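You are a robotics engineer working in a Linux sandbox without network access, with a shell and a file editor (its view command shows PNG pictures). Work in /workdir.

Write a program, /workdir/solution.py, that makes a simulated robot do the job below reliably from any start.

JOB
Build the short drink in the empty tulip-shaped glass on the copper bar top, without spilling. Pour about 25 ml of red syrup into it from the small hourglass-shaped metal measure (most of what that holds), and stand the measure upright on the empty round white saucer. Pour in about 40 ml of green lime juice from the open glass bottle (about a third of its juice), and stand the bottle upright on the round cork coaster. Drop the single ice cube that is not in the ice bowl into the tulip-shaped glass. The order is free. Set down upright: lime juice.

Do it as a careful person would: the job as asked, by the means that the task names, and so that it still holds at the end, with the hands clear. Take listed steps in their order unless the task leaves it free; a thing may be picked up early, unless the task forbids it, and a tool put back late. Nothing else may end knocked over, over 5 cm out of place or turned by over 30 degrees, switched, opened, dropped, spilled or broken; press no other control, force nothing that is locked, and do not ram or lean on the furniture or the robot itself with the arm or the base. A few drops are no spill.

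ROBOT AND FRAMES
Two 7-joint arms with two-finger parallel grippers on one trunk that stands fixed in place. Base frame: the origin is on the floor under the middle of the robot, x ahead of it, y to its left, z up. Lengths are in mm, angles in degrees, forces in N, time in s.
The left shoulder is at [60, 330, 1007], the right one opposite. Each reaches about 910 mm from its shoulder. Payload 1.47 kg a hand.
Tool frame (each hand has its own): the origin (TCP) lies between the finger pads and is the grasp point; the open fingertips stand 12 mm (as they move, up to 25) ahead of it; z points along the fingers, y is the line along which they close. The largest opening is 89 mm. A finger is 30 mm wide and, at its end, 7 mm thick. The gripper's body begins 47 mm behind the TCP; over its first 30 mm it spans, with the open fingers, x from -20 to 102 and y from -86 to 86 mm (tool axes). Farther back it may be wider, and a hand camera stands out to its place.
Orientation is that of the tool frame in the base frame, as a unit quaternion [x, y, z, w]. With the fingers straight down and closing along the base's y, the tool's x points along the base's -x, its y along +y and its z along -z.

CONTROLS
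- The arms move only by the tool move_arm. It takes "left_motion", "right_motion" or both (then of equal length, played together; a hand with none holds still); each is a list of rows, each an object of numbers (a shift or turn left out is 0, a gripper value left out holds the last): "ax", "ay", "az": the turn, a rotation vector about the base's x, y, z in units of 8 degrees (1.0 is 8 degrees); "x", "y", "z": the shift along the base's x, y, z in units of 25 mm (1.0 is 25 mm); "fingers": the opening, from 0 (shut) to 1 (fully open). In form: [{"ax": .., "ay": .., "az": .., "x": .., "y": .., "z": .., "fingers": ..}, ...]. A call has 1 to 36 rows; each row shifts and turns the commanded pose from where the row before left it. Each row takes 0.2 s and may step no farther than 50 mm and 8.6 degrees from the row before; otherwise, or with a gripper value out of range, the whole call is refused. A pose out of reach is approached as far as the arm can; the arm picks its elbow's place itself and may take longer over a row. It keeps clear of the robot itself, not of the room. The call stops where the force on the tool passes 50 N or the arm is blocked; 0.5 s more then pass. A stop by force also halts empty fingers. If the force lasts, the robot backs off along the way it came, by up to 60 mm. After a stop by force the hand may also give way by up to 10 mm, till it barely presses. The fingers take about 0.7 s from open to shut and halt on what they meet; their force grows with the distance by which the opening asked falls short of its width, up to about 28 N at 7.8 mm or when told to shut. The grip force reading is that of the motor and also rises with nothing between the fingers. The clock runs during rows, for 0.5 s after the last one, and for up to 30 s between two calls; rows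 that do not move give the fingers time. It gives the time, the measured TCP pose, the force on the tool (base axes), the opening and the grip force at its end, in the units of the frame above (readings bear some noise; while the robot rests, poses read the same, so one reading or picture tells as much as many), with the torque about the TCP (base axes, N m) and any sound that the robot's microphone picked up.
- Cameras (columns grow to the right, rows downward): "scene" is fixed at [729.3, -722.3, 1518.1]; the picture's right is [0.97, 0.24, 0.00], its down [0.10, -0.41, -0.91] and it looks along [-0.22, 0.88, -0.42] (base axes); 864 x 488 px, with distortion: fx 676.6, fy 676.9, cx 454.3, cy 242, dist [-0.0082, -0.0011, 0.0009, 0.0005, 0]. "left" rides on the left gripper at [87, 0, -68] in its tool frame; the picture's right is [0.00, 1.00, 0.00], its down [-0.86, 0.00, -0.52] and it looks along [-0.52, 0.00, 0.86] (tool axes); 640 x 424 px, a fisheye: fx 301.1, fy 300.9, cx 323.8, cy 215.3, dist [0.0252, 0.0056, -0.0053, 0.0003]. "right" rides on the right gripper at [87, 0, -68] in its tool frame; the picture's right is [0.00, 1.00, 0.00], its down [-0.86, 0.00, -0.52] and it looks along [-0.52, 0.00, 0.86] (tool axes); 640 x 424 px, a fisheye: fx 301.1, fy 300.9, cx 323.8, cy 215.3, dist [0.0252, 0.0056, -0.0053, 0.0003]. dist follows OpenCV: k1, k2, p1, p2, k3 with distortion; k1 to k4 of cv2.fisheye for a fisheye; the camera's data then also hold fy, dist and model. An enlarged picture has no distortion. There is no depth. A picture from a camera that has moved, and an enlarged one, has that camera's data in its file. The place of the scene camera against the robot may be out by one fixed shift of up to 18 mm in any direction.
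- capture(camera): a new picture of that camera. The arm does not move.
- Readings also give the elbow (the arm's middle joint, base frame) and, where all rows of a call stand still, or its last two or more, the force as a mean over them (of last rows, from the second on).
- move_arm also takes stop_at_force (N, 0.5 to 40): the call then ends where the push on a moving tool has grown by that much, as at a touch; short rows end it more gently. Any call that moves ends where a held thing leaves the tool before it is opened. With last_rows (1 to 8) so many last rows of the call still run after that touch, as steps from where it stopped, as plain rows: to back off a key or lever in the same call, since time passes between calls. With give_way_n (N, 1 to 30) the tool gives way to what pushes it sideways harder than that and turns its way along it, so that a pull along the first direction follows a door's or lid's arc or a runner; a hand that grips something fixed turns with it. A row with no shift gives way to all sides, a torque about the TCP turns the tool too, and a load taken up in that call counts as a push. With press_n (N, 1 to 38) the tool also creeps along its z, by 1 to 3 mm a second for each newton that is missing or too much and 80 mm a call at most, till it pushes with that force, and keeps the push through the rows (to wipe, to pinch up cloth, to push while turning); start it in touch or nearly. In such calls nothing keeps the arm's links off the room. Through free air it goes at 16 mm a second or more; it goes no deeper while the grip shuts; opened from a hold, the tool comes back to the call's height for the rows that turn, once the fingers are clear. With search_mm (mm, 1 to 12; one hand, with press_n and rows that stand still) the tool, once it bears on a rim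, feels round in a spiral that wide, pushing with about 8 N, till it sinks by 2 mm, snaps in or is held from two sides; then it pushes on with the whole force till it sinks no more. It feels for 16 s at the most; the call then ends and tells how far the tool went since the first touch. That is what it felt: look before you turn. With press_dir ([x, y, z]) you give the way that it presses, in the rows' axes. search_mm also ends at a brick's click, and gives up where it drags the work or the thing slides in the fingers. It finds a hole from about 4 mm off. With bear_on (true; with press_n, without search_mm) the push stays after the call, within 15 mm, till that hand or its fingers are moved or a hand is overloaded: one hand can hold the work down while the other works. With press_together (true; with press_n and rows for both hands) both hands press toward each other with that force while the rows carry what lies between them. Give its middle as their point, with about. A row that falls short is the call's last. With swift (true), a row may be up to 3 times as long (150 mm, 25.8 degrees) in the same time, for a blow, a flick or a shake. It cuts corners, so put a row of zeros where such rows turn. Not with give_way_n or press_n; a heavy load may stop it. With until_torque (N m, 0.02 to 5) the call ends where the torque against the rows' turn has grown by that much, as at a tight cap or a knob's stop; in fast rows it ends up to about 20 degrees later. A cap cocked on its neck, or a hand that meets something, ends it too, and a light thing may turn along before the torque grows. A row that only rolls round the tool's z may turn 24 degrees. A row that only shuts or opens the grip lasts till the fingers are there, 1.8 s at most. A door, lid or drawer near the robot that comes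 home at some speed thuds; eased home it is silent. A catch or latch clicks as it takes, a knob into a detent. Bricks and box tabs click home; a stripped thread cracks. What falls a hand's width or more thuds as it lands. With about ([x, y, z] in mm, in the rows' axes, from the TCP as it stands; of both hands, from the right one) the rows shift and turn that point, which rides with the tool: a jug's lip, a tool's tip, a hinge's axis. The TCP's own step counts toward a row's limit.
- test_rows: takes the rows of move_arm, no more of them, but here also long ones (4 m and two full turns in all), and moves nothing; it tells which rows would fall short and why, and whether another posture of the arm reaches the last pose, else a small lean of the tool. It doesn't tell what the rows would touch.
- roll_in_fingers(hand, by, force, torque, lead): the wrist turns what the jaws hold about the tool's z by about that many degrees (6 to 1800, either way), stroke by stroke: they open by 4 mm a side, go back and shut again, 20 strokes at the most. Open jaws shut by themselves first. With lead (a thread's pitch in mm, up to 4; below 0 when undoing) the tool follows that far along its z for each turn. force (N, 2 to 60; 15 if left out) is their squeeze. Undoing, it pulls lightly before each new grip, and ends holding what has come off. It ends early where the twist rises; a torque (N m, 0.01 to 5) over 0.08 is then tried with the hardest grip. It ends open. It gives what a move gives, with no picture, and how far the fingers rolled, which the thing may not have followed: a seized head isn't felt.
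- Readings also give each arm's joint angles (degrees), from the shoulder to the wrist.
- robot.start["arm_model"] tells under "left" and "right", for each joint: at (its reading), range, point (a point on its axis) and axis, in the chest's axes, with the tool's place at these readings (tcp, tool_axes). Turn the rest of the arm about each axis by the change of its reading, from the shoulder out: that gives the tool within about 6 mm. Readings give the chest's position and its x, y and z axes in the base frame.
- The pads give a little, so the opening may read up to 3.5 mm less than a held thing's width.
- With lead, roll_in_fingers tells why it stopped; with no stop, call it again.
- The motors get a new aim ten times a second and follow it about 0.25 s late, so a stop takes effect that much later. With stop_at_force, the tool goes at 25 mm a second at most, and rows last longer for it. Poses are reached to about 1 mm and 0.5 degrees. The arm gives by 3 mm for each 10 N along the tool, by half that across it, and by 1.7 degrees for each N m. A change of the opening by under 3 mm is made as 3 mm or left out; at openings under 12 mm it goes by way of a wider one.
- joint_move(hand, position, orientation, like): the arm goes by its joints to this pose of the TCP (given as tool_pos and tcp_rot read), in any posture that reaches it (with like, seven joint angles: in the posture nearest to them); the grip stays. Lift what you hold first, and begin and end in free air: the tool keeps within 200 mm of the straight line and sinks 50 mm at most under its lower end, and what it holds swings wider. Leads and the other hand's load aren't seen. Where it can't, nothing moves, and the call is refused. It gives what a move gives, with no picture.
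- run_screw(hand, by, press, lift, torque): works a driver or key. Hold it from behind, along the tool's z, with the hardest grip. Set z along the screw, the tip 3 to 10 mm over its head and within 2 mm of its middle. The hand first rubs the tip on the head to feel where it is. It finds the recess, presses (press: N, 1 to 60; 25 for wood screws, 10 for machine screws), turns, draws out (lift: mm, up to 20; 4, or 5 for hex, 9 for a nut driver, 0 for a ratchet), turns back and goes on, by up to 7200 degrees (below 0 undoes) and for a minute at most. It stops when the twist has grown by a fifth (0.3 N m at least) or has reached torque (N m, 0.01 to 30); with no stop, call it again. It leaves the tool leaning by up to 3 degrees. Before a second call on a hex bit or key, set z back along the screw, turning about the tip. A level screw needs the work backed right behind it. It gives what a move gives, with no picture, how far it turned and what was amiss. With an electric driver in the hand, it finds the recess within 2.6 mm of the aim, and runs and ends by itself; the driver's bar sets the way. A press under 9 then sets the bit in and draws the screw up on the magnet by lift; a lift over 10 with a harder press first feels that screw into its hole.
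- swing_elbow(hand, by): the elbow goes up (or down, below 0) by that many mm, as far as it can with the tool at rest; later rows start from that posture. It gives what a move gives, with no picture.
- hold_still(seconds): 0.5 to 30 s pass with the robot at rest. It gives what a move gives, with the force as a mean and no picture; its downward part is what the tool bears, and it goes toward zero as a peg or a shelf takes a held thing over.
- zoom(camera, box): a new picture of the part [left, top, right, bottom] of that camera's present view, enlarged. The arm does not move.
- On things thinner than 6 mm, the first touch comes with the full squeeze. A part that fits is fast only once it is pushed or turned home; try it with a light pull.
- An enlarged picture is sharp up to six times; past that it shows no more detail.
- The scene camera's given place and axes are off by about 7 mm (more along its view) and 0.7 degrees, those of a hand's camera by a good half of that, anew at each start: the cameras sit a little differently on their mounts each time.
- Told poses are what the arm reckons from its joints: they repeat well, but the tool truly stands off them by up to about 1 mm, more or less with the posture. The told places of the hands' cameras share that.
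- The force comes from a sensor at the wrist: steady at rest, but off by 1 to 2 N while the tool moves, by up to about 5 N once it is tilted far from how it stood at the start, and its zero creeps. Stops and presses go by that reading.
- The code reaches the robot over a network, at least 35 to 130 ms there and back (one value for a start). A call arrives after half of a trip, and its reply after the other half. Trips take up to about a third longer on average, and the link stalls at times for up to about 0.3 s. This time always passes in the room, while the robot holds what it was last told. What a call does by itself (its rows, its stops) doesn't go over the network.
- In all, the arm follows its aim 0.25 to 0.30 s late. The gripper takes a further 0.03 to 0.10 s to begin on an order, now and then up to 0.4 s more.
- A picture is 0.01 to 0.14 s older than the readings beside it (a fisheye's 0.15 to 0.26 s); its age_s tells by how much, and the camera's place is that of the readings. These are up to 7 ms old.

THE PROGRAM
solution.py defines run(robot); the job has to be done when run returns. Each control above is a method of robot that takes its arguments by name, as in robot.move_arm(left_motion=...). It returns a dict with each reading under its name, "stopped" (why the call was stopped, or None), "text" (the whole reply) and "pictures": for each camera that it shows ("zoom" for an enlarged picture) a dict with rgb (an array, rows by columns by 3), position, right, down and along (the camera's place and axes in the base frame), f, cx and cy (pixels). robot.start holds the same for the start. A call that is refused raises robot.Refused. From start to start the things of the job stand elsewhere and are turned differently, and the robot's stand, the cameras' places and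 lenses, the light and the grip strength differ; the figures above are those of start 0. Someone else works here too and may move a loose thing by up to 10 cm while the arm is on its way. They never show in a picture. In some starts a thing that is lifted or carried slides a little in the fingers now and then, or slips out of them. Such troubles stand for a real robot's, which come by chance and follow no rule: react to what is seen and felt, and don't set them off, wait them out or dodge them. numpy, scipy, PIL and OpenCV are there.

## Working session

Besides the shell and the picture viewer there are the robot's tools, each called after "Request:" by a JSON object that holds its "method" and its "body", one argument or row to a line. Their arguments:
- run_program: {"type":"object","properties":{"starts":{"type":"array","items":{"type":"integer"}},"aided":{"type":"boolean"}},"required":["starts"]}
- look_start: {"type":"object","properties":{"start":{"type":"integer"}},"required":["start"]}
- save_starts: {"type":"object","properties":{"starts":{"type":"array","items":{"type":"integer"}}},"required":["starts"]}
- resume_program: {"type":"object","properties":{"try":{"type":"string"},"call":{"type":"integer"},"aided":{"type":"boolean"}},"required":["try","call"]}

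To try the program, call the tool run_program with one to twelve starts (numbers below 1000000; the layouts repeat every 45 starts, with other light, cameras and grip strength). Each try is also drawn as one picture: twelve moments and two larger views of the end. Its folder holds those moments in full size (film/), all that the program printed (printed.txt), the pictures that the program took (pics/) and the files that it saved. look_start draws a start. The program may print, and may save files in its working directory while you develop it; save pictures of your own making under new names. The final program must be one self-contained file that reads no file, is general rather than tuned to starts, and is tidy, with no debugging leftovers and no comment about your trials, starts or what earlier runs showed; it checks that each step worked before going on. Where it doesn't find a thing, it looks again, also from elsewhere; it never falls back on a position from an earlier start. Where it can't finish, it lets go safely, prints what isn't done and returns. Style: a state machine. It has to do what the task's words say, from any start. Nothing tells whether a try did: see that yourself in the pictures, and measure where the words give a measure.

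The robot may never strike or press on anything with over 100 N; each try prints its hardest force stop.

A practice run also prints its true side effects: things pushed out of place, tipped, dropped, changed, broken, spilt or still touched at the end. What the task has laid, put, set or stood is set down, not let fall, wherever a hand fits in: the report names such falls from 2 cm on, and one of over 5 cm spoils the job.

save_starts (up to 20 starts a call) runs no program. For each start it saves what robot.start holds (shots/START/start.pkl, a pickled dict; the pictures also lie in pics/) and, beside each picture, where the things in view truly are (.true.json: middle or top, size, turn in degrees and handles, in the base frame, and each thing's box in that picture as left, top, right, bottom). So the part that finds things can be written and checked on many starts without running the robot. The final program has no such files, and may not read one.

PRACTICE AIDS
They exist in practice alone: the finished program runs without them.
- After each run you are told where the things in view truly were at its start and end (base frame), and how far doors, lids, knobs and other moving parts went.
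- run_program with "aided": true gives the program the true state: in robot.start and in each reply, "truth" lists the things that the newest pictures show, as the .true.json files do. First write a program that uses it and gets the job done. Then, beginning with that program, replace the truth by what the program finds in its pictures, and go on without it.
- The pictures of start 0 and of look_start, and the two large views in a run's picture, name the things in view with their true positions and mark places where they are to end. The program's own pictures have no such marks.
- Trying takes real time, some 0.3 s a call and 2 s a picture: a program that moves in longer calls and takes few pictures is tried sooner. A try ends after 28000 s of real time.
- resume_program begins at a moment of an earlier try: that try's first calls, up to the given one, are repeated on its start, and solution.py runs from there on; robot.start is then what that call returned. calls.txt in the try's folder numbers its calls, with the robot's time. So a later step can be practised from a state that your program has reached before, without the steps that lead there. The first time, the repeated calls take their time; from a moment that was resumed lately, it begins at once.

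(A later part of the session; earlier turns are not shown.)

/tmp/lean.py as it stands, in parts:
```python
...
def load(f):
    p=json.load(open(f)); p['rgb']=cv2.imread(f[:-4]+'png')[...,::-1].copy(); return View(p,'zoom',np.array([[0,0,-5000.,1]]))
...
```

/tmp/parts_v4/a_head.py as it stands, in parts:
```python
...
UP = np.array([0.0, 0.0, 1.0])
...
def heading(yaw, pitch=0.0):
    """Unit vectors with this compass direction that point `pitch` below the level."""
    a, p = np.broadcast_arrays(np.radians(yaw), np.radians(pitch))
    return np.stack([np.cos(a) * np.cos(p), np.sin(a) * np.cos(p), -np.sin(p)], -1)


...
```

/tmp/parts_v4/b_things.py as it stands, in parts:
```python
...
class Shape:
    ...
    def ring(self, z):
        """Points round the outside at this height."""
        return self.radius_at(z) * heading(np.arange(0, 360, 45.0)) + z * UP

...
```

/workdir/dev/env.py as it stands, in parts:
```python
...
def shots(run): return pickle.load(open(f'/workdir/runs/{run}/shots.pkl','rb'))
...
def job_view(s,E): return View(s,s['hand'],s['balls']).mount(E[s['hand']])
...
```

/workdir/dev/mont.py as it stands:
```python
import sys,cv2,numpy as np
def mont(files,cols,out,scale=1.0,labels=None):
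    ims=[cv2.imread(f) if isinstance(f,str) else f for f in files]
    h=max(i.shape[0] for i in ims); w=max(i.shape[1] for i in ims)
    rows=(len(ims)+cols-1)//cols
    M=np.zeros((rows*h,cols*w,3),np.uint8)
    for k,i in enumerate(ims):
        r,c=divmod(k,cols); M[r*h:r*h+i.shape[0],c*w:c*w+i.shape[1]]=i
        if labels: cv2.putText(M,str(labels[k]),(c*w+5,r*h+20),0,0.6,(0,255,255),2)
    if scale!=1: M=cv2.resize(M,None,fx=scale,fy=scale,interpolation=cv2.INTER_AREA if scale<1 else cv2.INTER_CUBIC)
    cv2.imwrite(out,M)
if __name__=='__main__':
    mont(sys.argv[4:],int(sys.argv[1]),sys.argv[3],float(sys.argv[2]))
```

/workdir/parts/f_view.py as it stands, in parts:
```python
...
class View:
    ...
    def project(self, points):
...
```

```bash
cd /workdir && cat dev/x_slosh.py dev/variant.json; cat dev/x_lean.py; cat parts/h_scout.py; ls runs | tail -12; cat dev/env.py
```

```text
import pickle, json
np.set_printoptions(precision=1, suppress=True, linewidth=200)
def run(robot):
    V = json.load(open('/workdir/dev/variant.json')); hand = V['hand']
    s0 = pickle.load(open('/workdir/shots/0/start.pkl', 'rb'))
    robot.start = {**s0, **robot.start}
    Arm.__init__ = lambda *a: None
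    rig = Rig(robot); n = [0]
    place, rot = rig.pose(hand); yaw = bearing(rot[:, 1]) + 90.0
    foot = np.array(V['foot'], float); local = (foot - place) @ rot
    def pose(dx, dy, dz, dyaw=0.0):
        r = turn(dyaw * UP) @ rot
        return foot + [dx, dy, dz] - r @ local, r
    def peek(tag):
        rig.wait(0.5)
        r = rig.call('zoom', camera=hand, box=V['box']); im = r['pictures']['zoom']['rgb'][..., ::-1].copy()
        cv2.imwrite('s%02d.png' % n[0], im); n[0] += 1
        t = [t for t in r.get('truth', []) if t['name'] == 'spirit measure']
        print(n[0] - 1, tag, 't%.1f' % rig.state['clock'], 'tilt', t and t[0]['tilt'], 'w %.1f' % rig.opening(hand))
    peek('first')
    for step in V['steps']:
        if step[0] == 'wait': rig.wait(step[1])
        else:
            for p in step[1:]:
                a, b = pose(*p); rig.glide(hand, [a], [b], Pace(*step[0]))
        peek(str(step))
{"hand":"left","foot":[613,332,965],"box":[215,145,435,365],"steps":[
[[30,12,5],[0,-80,0]],[[30,12,5],[0,0,0]],[[30,12,5],[0,0,0,-25]],[[30,12,5],[0,0,0]],[[12,12,5],[0,0,100]],[[12,12,5],[0,0,0]],[[30,12,5],[0,0,200]],[[30,12,5],[0,0,0]],["wait",3]]}
def peek(tag):
    h = JOB[0].hold
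    if h.name == 'measure' or tag != 'poured':
        old, STATE[0] = STATE[0], 'peek ' + tag; JOB[0].scout.capture(h.hand); STATE[0] = old; in_hand(tag)
@spy(Hold, 'grasp')
def _(old, self): old(self); peek('lifted')
@spy(Hold, 'carry')
def _(old, self, step): old(self, step); peek('carried ' + step)
@spy(Job, 'pour_syrup')
def _(old, self, glass):
    log('   side', self.hold.plan['pour_side'], 'pitch', self.hold.plan['pitch'], 'ahead', self.hold.plan['foot']); old(self, glass); peek('poured')
# ---------------------------------------------------------------- looking about

def hidden_share(eyes, targets, room, balls):
    """For each eye, the share of the targets that the things in the room or these balls hide from it."""
    rays, offsets = unit(eyes[:, None] - targets), balls[:, :3] - targets[:, None]
    ahead = np.maximum(np.einsum("eti,tbi->etb", rays, offsets), 0)
    by_balls = (offsets ** 2).sum(-1) - ahead ** 2 < (balls[:, 3] + 6.0) ** 2
    by_things = room.distance(targets[:, None] + np.arange(15.0, 450.0, 12.0)[:, None] * rays[:, :, None]) < 7.0
    return (by_balls.any(-1) | by_things.any(-1)).mean(1)


class Scout:
    """Takes the hand cameras about, high over the bar top, and takes their pictures."""

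    # Where the camera surveys the bar top from, and where it rests: x, y on the hand's own side, z, and its pitch.
    EYES = ((340, 530, 1420, 88), (345, 290, 1420, 88), (310, 70, 1370, 72), (450, 170, 1370, 78),
            (600, 60, 1370, 84), (740, 160, 1370, 90), (590, 280, 1370, 84), (730, 400, 1370, 90),
            (610, 520, 1370, 84), (460, 380, 1370, 80), (440, 620, 1370, 80))
    REST = (500, 660, 1480)

    def __init__(self, rig):
        self.rig, self.errors, self.rests = rig, {}, {}
        heights = np.outer(Room.GRID[0] > TABLE_FRONT, np.full(len(Room.GRID[1]), TALLEST))
        self.sky = Room(Room.field_of(heights), {})     # what is free whatever stands on the bar top

    def view(self, hand, picture):
        balls = np.concatenate([self.rig.balls(side) for side in HANDS])
        return View(picture, hand, balls).mount(self.errors.get(hand, np.zeros(6)))

    def capture(self, hand):
        self.rig.wait(0.5)      # pictures are older than the readings, so the arm has to be at rest
        return self.view(hand, self.rig.call("capture", camera=hand)["pictures"][hand])

    def close_up(self, hand, point, reach):
        """An enlarged picture of what lies within reach of a point."""
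        lens, (place, rot) = self.rig.robot.start["pictures"][hand], self.rig.pose(hand)
        local = CAMERA_AXES @ ((point - place) @ rot - CAMERA_AT)
        middle = lens["f"] * np.arccos(unit(local)[2]) * unit(local[:2]) + [lens["cx"], lens["cy"]]
        half = lens["f"] * reach / np.linalg.norm(local)
        box = np.clip(np.r_[middle - half, middle + half], 0, np.tile(lens["rgb"].shape[1::-1], 2))
        return self.view(hand, self.rig.call("zoom", camera=hand, box=box.tolist())["pictures"]["zoom"])

    def aim(self, hand, eye, yaw, pitch, scatter=1.0):
        """Takes the camera to about this place and direction; tells whether it got there."""
        rig, room = self.rig, replace(self.sky, other=self.rig.outline(OTHER[hand]))
        off = rig.rng.normal(0, 1, (300, 6)) * rig.rng.uniform(0, 1, (300, 1))
        eye = eye + rig.rng.normal(0, 30.0 * (scatter - 1), 3) * [1, 1, 0]
        plans = camera_postures(rig.arms[hand], room, rig.joints(hand), eye + off[:, :3] * [25, 25, 15],
                                yaw + off[:, 3] * 20, pitch + off[:, 4] * 6, off[:, 5] * 8, 0.3 * (off ** 2).sum(1))
        return self.take_first(hand, plans, room)

    def take_first(self, hand, plans, room):
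        """Takes the arm to the first of these postures that has a way to it; tells whether one had."""
        for i in range(min(len(plans), 3)):
            try:
                self.rig.travel(hand, plans["q"][i], room)
                return True
            except NoWay:
                continue
        return False

    def survey(self, scatter):
        """Pictures of the whole bar top, from places that scatter so much; both hands end at rest."""
        sides = {"left": np.array([1.0, 1.0, 1.0]), "right": np.array([1.0, -1.0, 1.0])}
        inmost_last = sorted(HANDS, key=lambda hand: -(self.rig.pose(hand)[0] * sides[hand])[1])
        views = [self.capture(hand) for hand in HANDS]
        for hands, eyes in ((inmost_last, self.EYES[:1]), (HANDS, self.EYES[1:])):
            for hand in hands:
                for *eye, pitch in eyes:
                    eye = sides[hand] * eye
                    if self.aim(hand, eye, 0.6 * bearing(eye - self.rig.arms[hand].shoulder), pitch, scatter):
                        views.append(self.capture(hand))
                if len(eyes) > 1:
                    self.aim(hand, sides[hand] * self.REST, 35.0 * sides[hand][1], 65.0)
                    views.append(self.capture(hand))
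                    self.rests[hand] = self.rig.joints(hand)
        self.errors = self.errors or mount_errors(views)
        return [view.mount(self.errors[view.camera]) for view in views]

    def rest(self, hand, room):
        if hand in self.rests:
            self.rig.travel(hand, self.rests[hand], room)

    def watch(self, hand, targets, room, balls, outlines):
        """Takes the camera to where neither the room nor these balls hide the targets.

        The arm stays clear of these outlines of the other one, the first of which is how that stands now.
        The view is kept flat, as from higher up the rim of the glass would cover the level of the drink.
        """
        rig, count = self.rig, 1200
        yaw, pitch, away = (rig.rng.uniform(*span, count) for span in ((-150, 150), (24, 44), (400, 850)))
        eyes = targets.mean(0) - away[:, None] * heading(yaw, pitch)
        cost = away / 150.0 + np.maximum(pitch - 35.0, 0) / 3.0 + 25.0 * hidden_share(eyes, targets, room, balls)
        off = rig.rng.uniform(-1, 1, (3, count))
        well_clear = replace(self.sky, other=outlines + [0, 0, 0, 25.0])
        plans = camera_postures(rig.arms[hand], well_clear, rig.joints(hand), eyes,
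                                yaw + 22.0 * off[0], pitch + 8.0 + 12.0 * off[1], 10.0 * off[2], cost)
        if not self.take_first(hand, plans, replace(self.sky, other=outlines[0])):
            raise Trouble(f"the {hand} hand finds no place to watch from")
        rig.wait(1.0)
074_start199
074_start200
074_start201
075_start195
076_start195
077_start195
078_start195
079_start195
080_start195
081_start195
082_start195
083_start195
import pickle,sys,time,glob; sys.path.insert(0,'/workdir/dev')
for f in sorted(glob.glob('/workdir/parts/*.py')): exec(compile(open(f).read(),f,'exec'))
from mont import mont
np.set_printoptions(precision=1,suppress=True,linewidth=180)
NAMES={'glass':'tulip glass','measure':'spirit measure','bottle':'lime juice bottle','cube':'ice cube','coaster':'coaster','saucer':'saucer'}
def shots(run): return pickle.load(open(f'/workdir/runs/{run}/shots.pkl','rb'))
def surveyed(run): return pickle.load(open(f'/workdir/runs/{run}/survey.pkl','rb'))
def true_heights(T,m=3):
    H=np.zeros((len(Room.GRID[0]),len(Room.GRID[1])))
    for k,t in T.items():
        if isinstance(k,tuple) and t.get('foot_top_z',[0,0])[1]>TABLE:
            c=t['centre']; r=max(t['size'][:2])/2
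            H=np.maximum(H,(t['foot_top_z'][1]-TABLE)*(np.hypot(Room.GRID[0][:,None]-c[0],Room.GRID[1]-c[1])<r+m))
    return H
def true_things(T): return {k:np.r_[T[v]['centre'][:2],T[v]['foot_top_z'][0]] for k,v in NAMES.items()}
_ARMS={}
def arms_of(st):
    if not _ARMS: _ARMS.update({h:Arm(st['arm_model'][h],np.array(st['chest position']),np.random.default_rng(0)) for h in HANDS})
    return _ARMS
def to_view(s,arms):
    balls=[]
    for h in HANDS:
        c,r,_,_=arms[h].body(s['joints'][h],s.get('openings',{}).get(h,89.))
        if h==s['hand']:
            p,R=s['pose']; hb,hr=hand_balls(s.get('openings',{}).get(h,89.)); c[len(Arm.LINKS):]=p+hb@R.T
            keep=np.ones(len(r),bool); keep[len(Arm.LINKS):len(Arm.LINKS)+2]=False; c,r=c[keep],r[keep]
        balls.append(np.c_[c,r+2])
    return View(s,s['hand'],np.concatenate(balls))
def load_views(run):
    views,T,st=surveyed(run); arms=arms_of(st)
    return [to_view(s,arms) for s in views],T,st
import os
def calibrated(run):
    V,T,st=load_views(run); f=f'/workdir/runs/{run}/mount.pkl'
    if not os.path.exists(f): pickle.dump(mount_errors(V),open(f,'wb'))
    E=pickle.load(open(f,'rb'))
    return [v.mount(E[v.camera]) for v in V],T,st,E
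def job_shots(run):
    S,E,T,ST=pickle.load(open(f'/workdir/runs/{run}/shots.pkl','rb')); return S,E,T,ST
def job_view(s,E): return View(s,s['hand'],s['balls']).mount(E[s['hand']])
def true_foot(s,n): t=s['truth'][n]; return np.r_[t['centre'][:2],t['foot_top_z'][0]]
def scatter(x,y,c,lx='',ly='',size=560):
    im=np.full((size,size,3),255,np.uint8); x0,x1,y0,y1=x.min(),x.max(),y.min(),y.max()
    cols=cv2.applyColorMap(np.clip(c*255,0,255).astype(np.uint8)[:,None],cv2.COLORMAP_TURBO)[:,0]
    for i in np.argsort(c): cv2.circle(im,(int(20+(x[i]-x0)/(x1-x0)*(size-40)),int(size-20-(y[i]-y0)/(y1-y0)*(size-50))),3,cols[i].tolist(),-1)
    cv2.putText(im,f'{lx} {x0:.0f}..{x1:.0f}  {ly} {y0:.0f}..{y1:.0f}',(5,16),0,0.55,(0,0,0),1); cv2.rectangle(im,(0,0),(size-1,size-1),(0,0,0)); return im
```

```bash
cd /workdir && for r in 081 082 083; do ls runs/${r}_*/ runs/${r}_*/pics | head -60; cat runs/${r}_*/printed.txt | head -40; done; cat dev/build.py; cat dev/x_job.py
```

```text
runs/081_start195/:
calls.txt
film
film.png
pics
printed.txt
s00.png
s01.png
s02.png
s03.png
s04.png
s05.png
s06.png
s07.png
s08.png
s09.png
solution.py

runs/081_start195/pics:
130_zoom.json
130_zoom.png
134_zoom.json
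134_zoom.png
138_zoom.json
138_zoom.png
146_zoom.json
146_zoom.png
151_zoom.json
151_zoom.png
156_zoom.json
156_zoom.png
164_zoom.json
164_zoom.png
169_zoom.json
169_zoom.png
173_zoom.json
173_zoom.png
178_zoom.json
178_zoom.png
0 first t151.4 tilt 0 w 28.0
1 ['wait', 25] t178.2 tilt 0 w 28.0
2 ['wait', 25] t204.9 tilt 0 w 28.0
3 [[30, 12, 5], [0, 0, 200], [0, 0, 0]] t237.3 tilt 0 w 27.6
4 [[30, 12, 5], [0, -80, 0], [0, 0, 0]] t252.5 tilt 3 w 25.9
5 [[30, 12, 5], [0, 0, 0, -25], [0, 0, 0]] t269.3 tilt 2 w 25.9
6 [[30, 12, 5], [0, 0, 200], [0, 0, 0]] t301.6 tilt 2 w 25.9
7 [[30, 12, 5], [0, -80, 0], [0, 0, 0]] t316.8 tilt 6 w 25.9
8 [[80, 60, 5], [0, 0, 200], [0, 0, 0]] t328.4 tilt 6 w 25.9
9 [[80, 60, 5], [0, -80, 0], [0, 0, 0]] t336.7 tilt 8 w 25.5
runs/082_start195/:
calls.txt
film
film.png
pics
printed.txt
s00.png
s01.png
s02.png
s03.png
s04.png
s05.png
s06.png
s07.png
s08.png
s09.png
solution.py

runs/082_start195/pics:
130_zoom.json
130_zoom.png
134_zoom.json
134_zoom.png
137_zoom.json
137_zoom.png
141_zoom.json
141_zoom.png
144_zoom.json
144_zoom.png
148_zoom.json
148_zoom.png
151_zoom.json
151_zoom.png
156_zoom.json
156_zoom.png
161_zoom.json
161_zoom.png
165_zoom.json
165_zoom.png
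0 first t151.4 tilt 0 w 28.0
1 [[150, 120, 5], [0, 0, 200]] t156.4 tilt 0 w 28.0
2 [[150, 120, 5], [0, 0, 0]] t161.4 tilt 2 w 26.2
3 [[100, 60, 5], [0, -80, 0]] t166.1 tilt 1 w 26.2
4 [[100, 60, 5], [0, 0, 0]] t170.9 tilt 4 w 25.9
5 [[30, 12, 5], [0, -80, 0]] t179.1 tilt 4 w 25.9
6 [[30, 12, 5], [0, 0, 0]] t187.3 tilt 4 w 25.9
7 [[30, 12, 5], [0, 0, 200]] t204.0 tilt 9 w 25.5
8 [[30, 12, 5], [0, 0, 0]] t220.8 tilt 9 w 25.5
9 ['wait', 3] t225.6 tilt 9 w 25.5
runs/083_start195/:
calls.txt
film
film.png
pics
printed.txt
s00.png
s01.png
s02.png
s03.png
s04.png
s05.png
s06.png
s07.png
s08.png
s09.png
solution.py

runs/083_start195/pics:
130_zoom.json
130_zoom.png
134_zoom.json
134_zoom.png
138_zoom.json
138_zoom.png
142_zoom.json
142_zoom.png
145_zoom.json
145_zoom.png
150_zoom.json
150_zoom.png
155_zoom.json
155_zoom.png
160_zoom.json
160_zoom.png
165_zoom.json
165_zoom.png
169_zoom.json
169_zoom.png
0 first t151.4 tilt 0 w 28.0
1 [[30, 12, 5], [0, -80, 0]] t159.6 tilt 0 w 28.0
2 [[30, 12, 5], [0, 0, 0]] t167.8 tilt 0 w 28.0
3 [[30, 12, 5], [0, 0, 0, -25]] t176.8 tilt 3 w 25.9
4 [[30, 12, 5], [0, 0, 0]] t185.8 tilt 6 w 25.9
5 [[12, 12, 5], [0, 0, 100]] t200.9 tilt 6 w 25.9
6 [[12, 12, 5], [0, 0, 0]] t216.1 tilt 6 w 25.9
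7 [[30, 12, 5], [0, 0, 200]] t232.9 tilt 6 w 25.9
8 [[30, 12, 5], [0, 0, 0]] t249.7 tilt 8 w 25.5
9 ['wait', 3] t254.5 tilt 8 w 25.5
import sys,glob
# usage: build.py [dev files...]  -> solution.py
parts=[p for p in sorted(glob.glob('parts/*.py'))]
skip=[a[1:] for a in sys.argv[1:] if a.startswith('-')]
src=''.join(open(p).read().rstrip('\n')+'\n\n\n' for p in parts if p.split('/')[1][0] not in skip).rstrip('\n')+'\n'
for f in sys.argv[1:]:
    if not f.startswith('-'): src+='\n\n'+open(f).read()
open('solution.py','w').write(src); compile(src,'solution.py','exec'); print(len(src.split('\n')),'lines')
import pickle, sys, time, traceback
NAMES = {'glass':'tulip glass','measure':'spirit measure','bottle':'lime juice bottle','cube':'ice cube','coaster':'coaster','saucer':'saucer'}
LOG = open('log.txt', 'w'); T0 = time.time(); NCALL = [0]; TRUTH = {}; SHOTS = []; JOB = []; STEPS = []
np.set_printoptions(precision=1, suppress=True, linewidth=200)
def log(*a): print('%4.0f #%d t%.1f' % (time.time()-T0, NCALL[0], JOB[0].rig.state['clock'] if JOB else 0), *a, file=LOG, flush=True)
def foot_of(n):
    t = TRUTH.get(NAMES[n]); return None if t is None else np.r_[t['centre'][:2], t['foot_top_z'][0]]
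def note_truth(r):
    for t in r.get('truth', []):
        key = t['name'] if t['name'] in NAMES.values() else (t['name'], round(t['centre'][0], -1), round(t['centre'][1], -1))
        if key == 'ice cube' and t['centre'][2] > 975 and t['centre'][1] < -700: continue
        held = NAMES[JOB[0].hold.name] if JOB and JOB[0].hold else None
        if key in NAMES.values() and key in TRUTH and np.linalg.norm(np.subtract(t['centre'], TRUTH[key]['centre'])) > 2.5 and key not in (held, 'ice cube'): log('   MOVED', key, TRUTH[key]['centre'], t['centre'])
        TRUTH[key] = t
def spy(owner, name):
    def deco(f):
        old = owner[name] if isinstance(owner, dict) else getattr(owner, name)
        new = lambda *a, **k: f(old, *a, **k)
        owner.__setitem__(name, new) if isinstance(owner, dict) else setattr(owner, name, new)
    return deco
G = run.__globals__
@spy(Rig, 'call')
def _(old, self, control, **k):
    try: r = old(self, control, **k)
    except Trouble as e: log('   refused', str(e)[:160]); raise
    note_truth(r); NCALL[0] += 1
    JOINTS.append((NCALL[0], control, k, {h: (self.joints(h), *self.pose(h), self.opening(h), self.state[h+'_gripper_force']) for h in HANDS}))
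    extra = [x for x in r['text'].split('\n') if x and not x.startswith(('right_', 'chest', 'left_', 'clock', 'left joints allow', 'right joints allow')) and control not in ('capture', 'zoom')]
    extra = [x[:130] for x in extra if 'as much as was asked' not in x]
    if extra: log('   ', control, extra)
    return r
@spy(Rig, 'joint_step')
def _(old, self, hand, q):
    q0 = self.joints(hand); off = old(self, hand, q); STEPS.append((hand, q0, q, self.joints(hand), off))
    if off > 25: log('   step', hand, 'to', np.degrees(q), 'got', np.degrees(self.joints(hand)), 'off %.0f' % off)
    return off
@spy(Scout, 'view')
def _(old, self, hand, picture):
    v = old(self, hand, picture); h = JOB[0].hold
    SHOTS.append(dict(picture, hand=hand, state=STATE[0], call=NCALL[0], clock=self.rig.state['clock'], balls=v.balls, poses={s: self.rig.pose(s) for s in HANDS},
        truth={k: TRUTH.get(n) for k, n in NAMES.items()}, hold=h and (h.name, h.hand, {k: h.plan[k][0] for k in ('foot', 'pitch') if len(h.plan)})))
    return v
@spy(Scout, 'aim')
def _(old, self, hand, eye, *a):
    ok = old(self, hand, eye, *a)
    if not ok: log('   no aim', hand, eye)
    return ok
@spy(Scout, 'watch')
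def _(old, self, hand, targets, room, balls, outlines):
    old(self, hand, targets, room, balls, outlines); p, R = self.rig.pose(hand); eye = p+R@CAMERA_AT; d = eye-targets.mean(0)
    log('   watch', hand, 'away %.0f elev %.0f from %.0f hidden %.2f' % (np.linalg.norm(d), np.degrees(np.arcsin(unit(d)[2])), bearing(d), hidden_share(eye[None], targets, room, balls)[0]))
@spy(G, 'fit_standing')
def _(old, views, name, foot, *a, **k):
    r = old(views, name, foot, *a, **k)
    if k.get('reach', 0) > 10 and not (STATE[0] == 'pour' and sys._getframe(3).f_code.co_name == 'follow' and r[2] > 0.22): log('   confirm', name, 'match %.2f' % r[2], 'off', (r[0]-foot)[:2], 'err', None if foot_of(name) is None else (r[0]-foot_of(name))[:2])
    return r
@spy(G, 'fit_sunk')
def _(old, view, name, foot):
    r = old(view, name, foot); t = TRUTH.get(NAMES[name])
    log('   sunk %.1f' % r, *(() if t is None else ('true %.1f' % (foot[2]+SHAPES[name].height/2-t['centre'][2]),)))
    return r
@spy(Job, 'read_gauge')
def _(old, self, gauge):
    z0 = self.level; old(self, gauge); n = self.hold.name
    log('   level %.1f -> %.1f, poured %.1f ml' % (z0, self.level, POURS[n].amount - self.to_pour[n]))
@spy(Rig, 'play')
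def _(old, self, hand, places, rots, **k):
    arm = self.arms[hand]; q0 = self.joints(hand); r = old(self, hand, places, rots, **k)
    if not r:
        q = arm.follow(q0[None], np.array(places)[None], np.array(rots)[None])[0][0, -1]; d = np.linalg.norm(arm.forward(q)[0]-arm.forward(self.joints(hand))[0], axis=1).max()
        if d > 20: log('   drift %.0f from' % d, np.degrees(q0).round(), 'thought', np.degrees(q).round(), 'got', np.degrees(self.joints(hand)).round())
    return r
def in_hand(tag):
    h = JOB[0].hold; t = TRUTH.get(NAMES[h.name]); p, R = JOB[0].rig.pose(h.hand); up = tool_axes(0.0, h.plan['pitch'][0])[2]
    if t: log('   in hand', tag, 'tilt', t['tilt'], 'middle off', (t['centre']-p)@R-h.plan['foot'][0]-up*SHAPES[h.name].height/2, 'w %.1f F %.0f' % (JOB[0].rig.opening(h.hand), JOB[0].rig.state[h.hand+'_gripper_force']))
@spy(G, 'cube_share')
def _(old, *a):
    r = old(*a); log('   cube share %.2f' % r); return r
TOPS = []
@spy(G, 'drink_top')
def _(old, *a):
    r = old(*a); TOPS.append(r)
    if STATE[0] == 'drop' and len(TOPS) > 1: log('   top changed %.2f, pale before %.2f after %.2f' % (np.mean(np.abs(r-TOPS[-2]).max(1) > 0.2), *(np.mean(t[:, 1] > np.percentile(t[:, 1], 20)+0.5) for t in TOPS[-2:])))
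    return r
@spy(Sweep, 'find')
def _(old, self, name, *a):
    r = old(self, name, *a); log('   find', name, r and r[0], 'err', None if r is None or foot_of(name) is None else (r[0]-foot_of(name))[:2]); return r
@spy(Sweep, 'clutter')
def _(old, self, things):
    H = old(self, things); HEIGHTS[0] = H.astype(np.uint16); np.save('heights%d.npy' % NCALL[0], H.astype(np.float16)); return H
@spy(G, 'plan_moves')
def _(old, *a):
    mv = old(*a); pickle.dump((a[1].things, a[1].cube_yaw, a[2:5]), open('plan%d.pkl' % NCALL[0], 'wb'))
    log('   plan', ' | '.join(f"{m.name[0]}{m.hand[0].upper()}{'P' if m.pours else ''}>{'S' if m.spot is None else m.spot[:2].astype(int)} w{m.plan['width'][0]:.0f} p{m.plan['pitch'][0]:.0f} c{m.plan['cost'][0]:.1f}" for m in mv or [])); return mv
@spy(Rig, 'lower')
def _(old, self, hand, place, rot):
    old(self, hand, place, rot); log('   lowered', self.pose(hand)[0]-place)
STATE = ['']; HEIGHTS = [None]; SNAPS = {}; JOINTS = []
def plain(b): return None if b is None else {k: np.array(v) for k, v in b.items()}
def snapshot(job, state):
    h = job.hold
    SNAPS[NCALL[0]] = pickle.dumps(dict(state=state, heights=HEIGHTS[0], room=job.room and (job.room.things, job.room.cube_yaw), errors=job.scout.errors, rests=job.scout.rests,
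        job={k: v for k, v in vars(job).items() if k not in ('rig', 'scout', 'room', 'moves', 'hold', 'survey')},
        moves=[(m.name, m.pours, m.spot, m.hand, plain(m.plan)) for m in job.moves or []],
        hold=h and {k: plain(v) if k in ('plan', 'hint') else v for k, v in vars(h).items() if k not in ('rig', 'scout', 'room', 'pace')}))
    pickle.dump(SNAPS, open('snaps.pkl', 'wb'))
def _state(name):
    @spy(Job, name)
    def _(old, self):
        snapshot(self, name); STATE[0] = name; h = self.hold; log(name.upper(), *((h.name, h.hand, 'width %.1f' % self.rig.opening(h.hand)) if h else ()))
        try: return old(self)
        except Trouble as e: log('  TROUBLE', e); raise
for _s in State:
    if _s is not State.DONE: _state(_s.name.lower())
def run(robot):
    job = MAKE(robot); JOB.append(job); note_truth(robot.start)
    try:
        job.run(); log('END', job.to_pour, job.to_stand); EXTRA(job)
    except Exception: log(traceback.format_exc()[-900:]); raise
    finally:
        pickle.dump((SHOTS, job.scout.errors, TRUTH, STEPS), open('shots.pkl', 'wb')); pickle.dump(JOINTS, open('joints.pkl', 'wb'))
def EXTRA(job): pass
def MAKE(robot): return Job(robot)
```

```bash
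cd /workdir && cat /tmp/ms.py; python3 /tmp/ms.py 083_start195; cat runs/083_start195/pics/130_zoom.json; ls runs/074_start195/pics | head -60; sed -n 100,135p runs/074_start195/calls.txt | cut -c1-160
```

```text
import cv2,glob,numpy as np,sys
rows=[]
for r in sys.argv[1:]:
    ims=[cv2.resize(cv2.imread(f),(300,300),interpolation=cv2.INTER_AREA) for f in sorted(glob.glob(f'/workdir/runs/{r}_*/s??.png'))]
    for i,im in enumerate(ims): cv2.putText(im,f'{r}:{i}',(4,16),0,0.6,(255,255,0),2)
    ims+=[np.zeros_like(ims[0])]*(-len(ims)%5); rows+=[np.hstack(ims[i:i+5]) for i in range(0,len(ims),5)]
cv2.imwrite('/workdir/view/a.png',np.vstack(rows))
{"position": [592.8, 311.0, 1113.0], "right": [0.7001, -0.714, -0.0007], "down": [-0.6098, -0.5973, -0.521], "along": [0.3715, 0.3651, -0.8536], "f": 771.8, "cx": 316.0, "cy": 197.6, "age_s": 0.182}000_left.json
000_left.png
000_right.json
000_right.png
000_scene.json
000_scene.png
002_left.json
002_left.png
004_right.json
004_right.png
013_left.json
013_left.png
020_right.json
020_right.png
024_left.json
024_left.png
033_left.json
033_left.png
037_left.json
037_left.png
041_left.json
041_left.png
046_left.json
046_left.png
050_left.json
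050_left.png
053_left.json
053_left.png
057_left.json
057_left.png
062_left.json
062_left.png
065_left.json
065_left.png
069_left.json
069_left.png
073_right.json
073_right.png
081_right.json
081_right.png
084_right.json
084_right.png
088_right.json
088_right.png
092_right.json
092_right.png
096_right.json
096_right.png
099_right.json
099_right.png
103_right.json
103_right.png
107_right.json
107_right.png
111_right.json
111_right.png
114_right.json
114_right.png
122_left.json
122_left.png
100 136.8 s joint_move
101 138.3 s joint_move
102 139.7 s joint_move
103 140.8 s hold_still
104 140.8 s capture
105 143.6 s move_arm
106 146.1 s move_arm
107 150.3 s move_arm
108 159.4 s move_arm
109 167.2 s move_arm
110 175.0 s move_arm
111 182.8 s move_arm
112 190.6 s move_arm
113 198.4 s move_arm
114 200.3 s joint_move
115 202.3 s joint_move
116 204.3 s joint_move
117 205.9 s hold_still
118 206.0 s zoom
119 206.2 s zoom
120 207.8 s move_arm
121 209.8 s hold_still
122 213.0 s move_arm
123 214.6 s hold_still
124 214.6 s zoom
125 216.3 s joint_move
126 217.8 s joint_move
127 219.4 s joint_move
128 223.1 s move_arm
129 227.0 s move_arm
130 230.4 s move_arm
131 232.2 s joint_move
132 233.5 s joint_move
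133 234.9 s joint_move
134 236.3 s joint_move
135 237.9 s hold_stillTraceback (most recent call last):
  File "/tmp/ms.py", line 6, in <module>
    ims+=[np.zeros_like(ims[0])]*(-len(ims)%5); rows+=[np.hstack(ims[i:i+5]) for i in range(0,len(ims),5)]
                        ~~~^^^
IndexError: list index out of range
```

View /workdir/view/a.png

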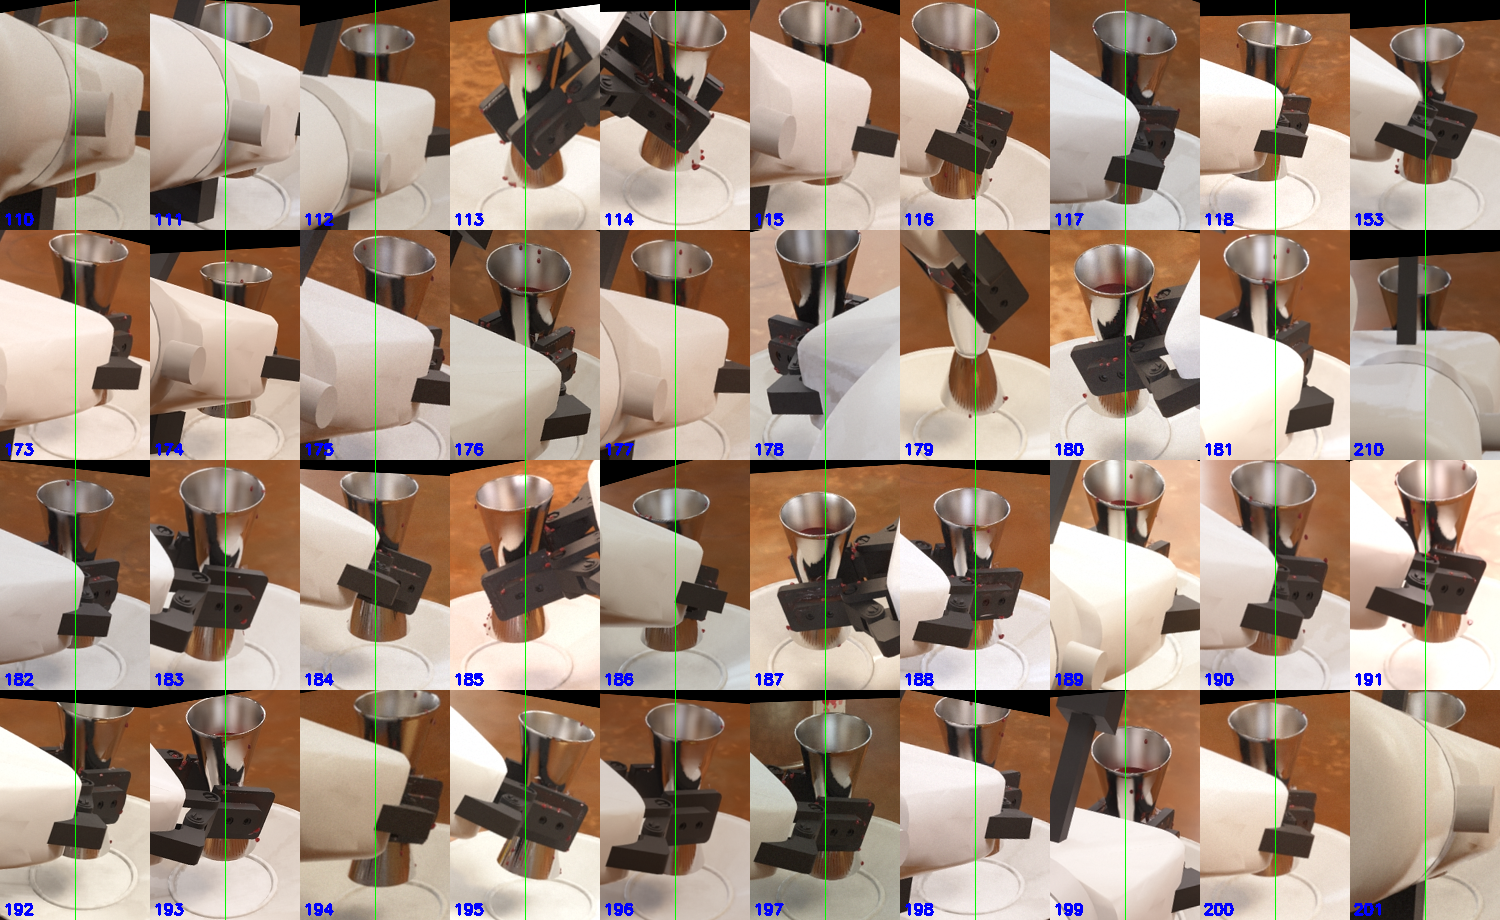

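```bash
cd /workdir && python3 /tmp/ms.py 083
```

```text
(no output)
```

View /workdir/view/a.png

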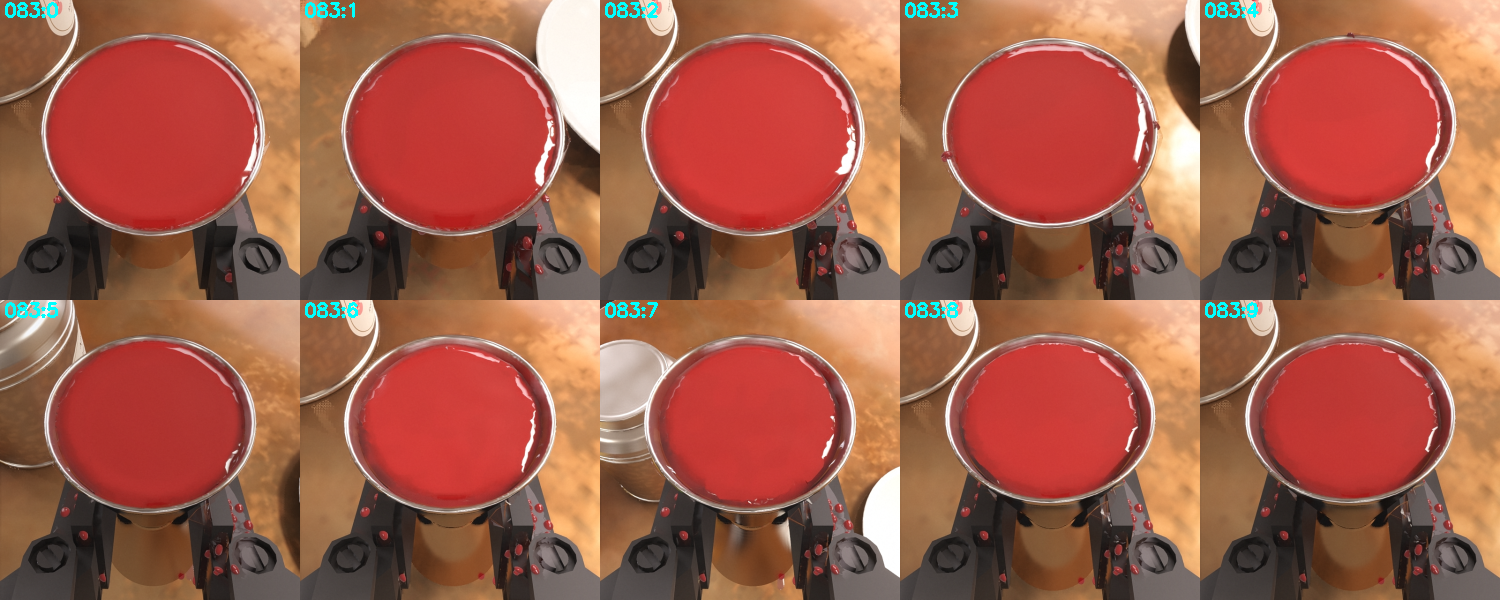

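```bash
cd /workdir && export OMP_NUM_THREADS=1 OPENBLAS_NUM_THREADS=1 && cat > /tmp/pk.py <<'E'
exec(open('/workdir/dev/env.py').read())
D=[]
for f in sorted(glob.glob('runs/0[4-8]*/shots.pkl')):
    try: S,E,T,ST=pickle.load(open(f,'rb'))
    except Exception as e: continue
    P=[s for s in S if s['state'].startswith('peek') and s['hold'][0]=='measure']
    if P:
        print(f.split('/')[1],[(s['state'][5:],s['truth']['measure']['tilt'],round(float(s['hold'][2]['pitch']))) for s in P])
        D.append((f.split('/')[1],P,E))
pickle.dump(D,open('/tmp/peeks.pkl','wb'))
print(D[0][1][0]['truth']['measure'], D[0][1][0].keys())
E
python3 /tmp/pk.py; cat runs/083_start195/calls.txt | tail -52 | head -12
```

```text
066_start119 [('lifted', 14, 32)]
066_start120 [('lifted', 0, 26)]
066_start121 [('lifted', 0, 25)]
066_start125 [('lifted', 0, 27)]
066_start126 [('lifted', 0, 28)]
066_start127 [('lifted', 0, 31)]
066_start128 [('lifted', 0, 31)]
066_start129 [('lifted', 1, 32)]
066_start130 [('lifted', 0, 28)]
070_start164 [('lifted', 0, 18), ('carried pour', 0, 18), ('poured', 1, 18), ('carried stand', 1, 18)]
071_start165 [('lifted', 0, 17), ('carried pour', 0, 17), ('poured', 1, 17), ('lifted', 0, 20), ('carried pour', 0, 20), ('lifted', 1, 17), ('carried pour', 1, 17), ('lifted', 1, 19), ('carried pour', 0, 19), ('poured', 0, 19), ('lifted', 0, 21), ('carried pour', 0, 21), ('poured', 0, 21), ('lifted', 0, 18), ('carried pour', 0, 18), ('poured', 1, 18)]
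071_start166 [('lifted', 0, 21), ('carried pour', 0, 21), ('poured', 0, 21), ('carried stand', 0, 21)]
071_start167 [('lifted', 0, 17), ('carried pour', 0, 17), ('poured', 0, 17), ('carried stand', 1, 17)]
071_start168 [('lifted', 1, 32), ('carried pour', 3, 32), ('poured', 3, 32), ('carried stand', 5, 32)]
071_start169 [('lifted', 0, 28), ('carried pour', 0, 28), ('poured', 0, 28), ('carried stand', 0, 28)]
071_start170 [('lifted', 0, 20), ('carried pour', 0, 20), ('poured', 0, 20), ('carried stand', 0, 20)]
071_start171 [('lifted', 1, 26), ('carried pour', 1, 26), ('poured', 0, 26), ('carried stand', 0, 26)]
071_start172 [('lifted', 1, 31), ('carried pour', 0, 31), ('poured', 0, 31), ('carried stand', 0, 31)]
{'name': 'spirit measure', 'centre': [381.0, 139.0, 1003.0], 'size': [44.0, 42.0, 88.0], 'yaw': -34.0, 'tilt': 14, 'foot_top_z': [954.0, 1052.0]} dict_keys(['position', 'right', 'down', 'along', 'f', 'cx', 'cy', 'fy', 'dist', 'model', 'age_s', 'rgb', 'hand', 'state', 'call', 'clock', 'balls', 'poses', 'truth', 'hold'])
89 93.6 s joint_move
90 94.7 s hold_still
91 94.7 s capture
92 97.0 s joint_move
93 98.1 s hold_still
94 98.2 s capture
95 100.5 s joint_move
96 101.6 s hold_still
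97 101.6 s capture
98 133.8 s move_arm
99 135.5 s joint_move
100 136.8 s joint_move
```

```bash
cd /workdir && export OMP_NUM_THREADS=1 OPENBLAS_NUM_THREADS=1 && cat > /tmp/pk2.py <<'E'
exec(open('/workdir/dev/env.py').read())
D=pickle.load(open('/tmp/peeks.pkl','rb'))
ims=[]
for run,P,E in D:
    for s in P[:2]:
        v=job_view(s,E); p,R=s['poses'][s['hand']]; foot=p+R@s['hold'][2]['foot']
        im=v.rgb[...,::-1].copy(); ring=v.project(foot+88*UP+22*heading(np.arange(0,360,15.)))
        for u in ring: cv2.circle(im,tuple(np.round(u).astype(int)),1,(0,255,0),-1)
        c=ring.mean(0).astype(int); x0=np.clip(c[0]-150,0,340); y0=np.clip(c[1]-150,0,124)
        im=im[y0:y0+300,x0:x0+300].copy(); cv2.putText(im,f"{run[-3:]} {s['state'][5:]} t{s['truth']['measure']['tilt']} p{s['hold'][2]['pitch']:.0f}",(3,16),0,0.55,(255,255,0),2); ims.append(im)
ims+=[ims[0]*0]*(-len(ims)%6)
cv2.imwrite('view/a.png',np.vstack([np.hstack(ims[i:i+6]) for i in range(0,len(ims),6)]))
E
python3 /tmp/pk2.py
```

```text
(no output)
```

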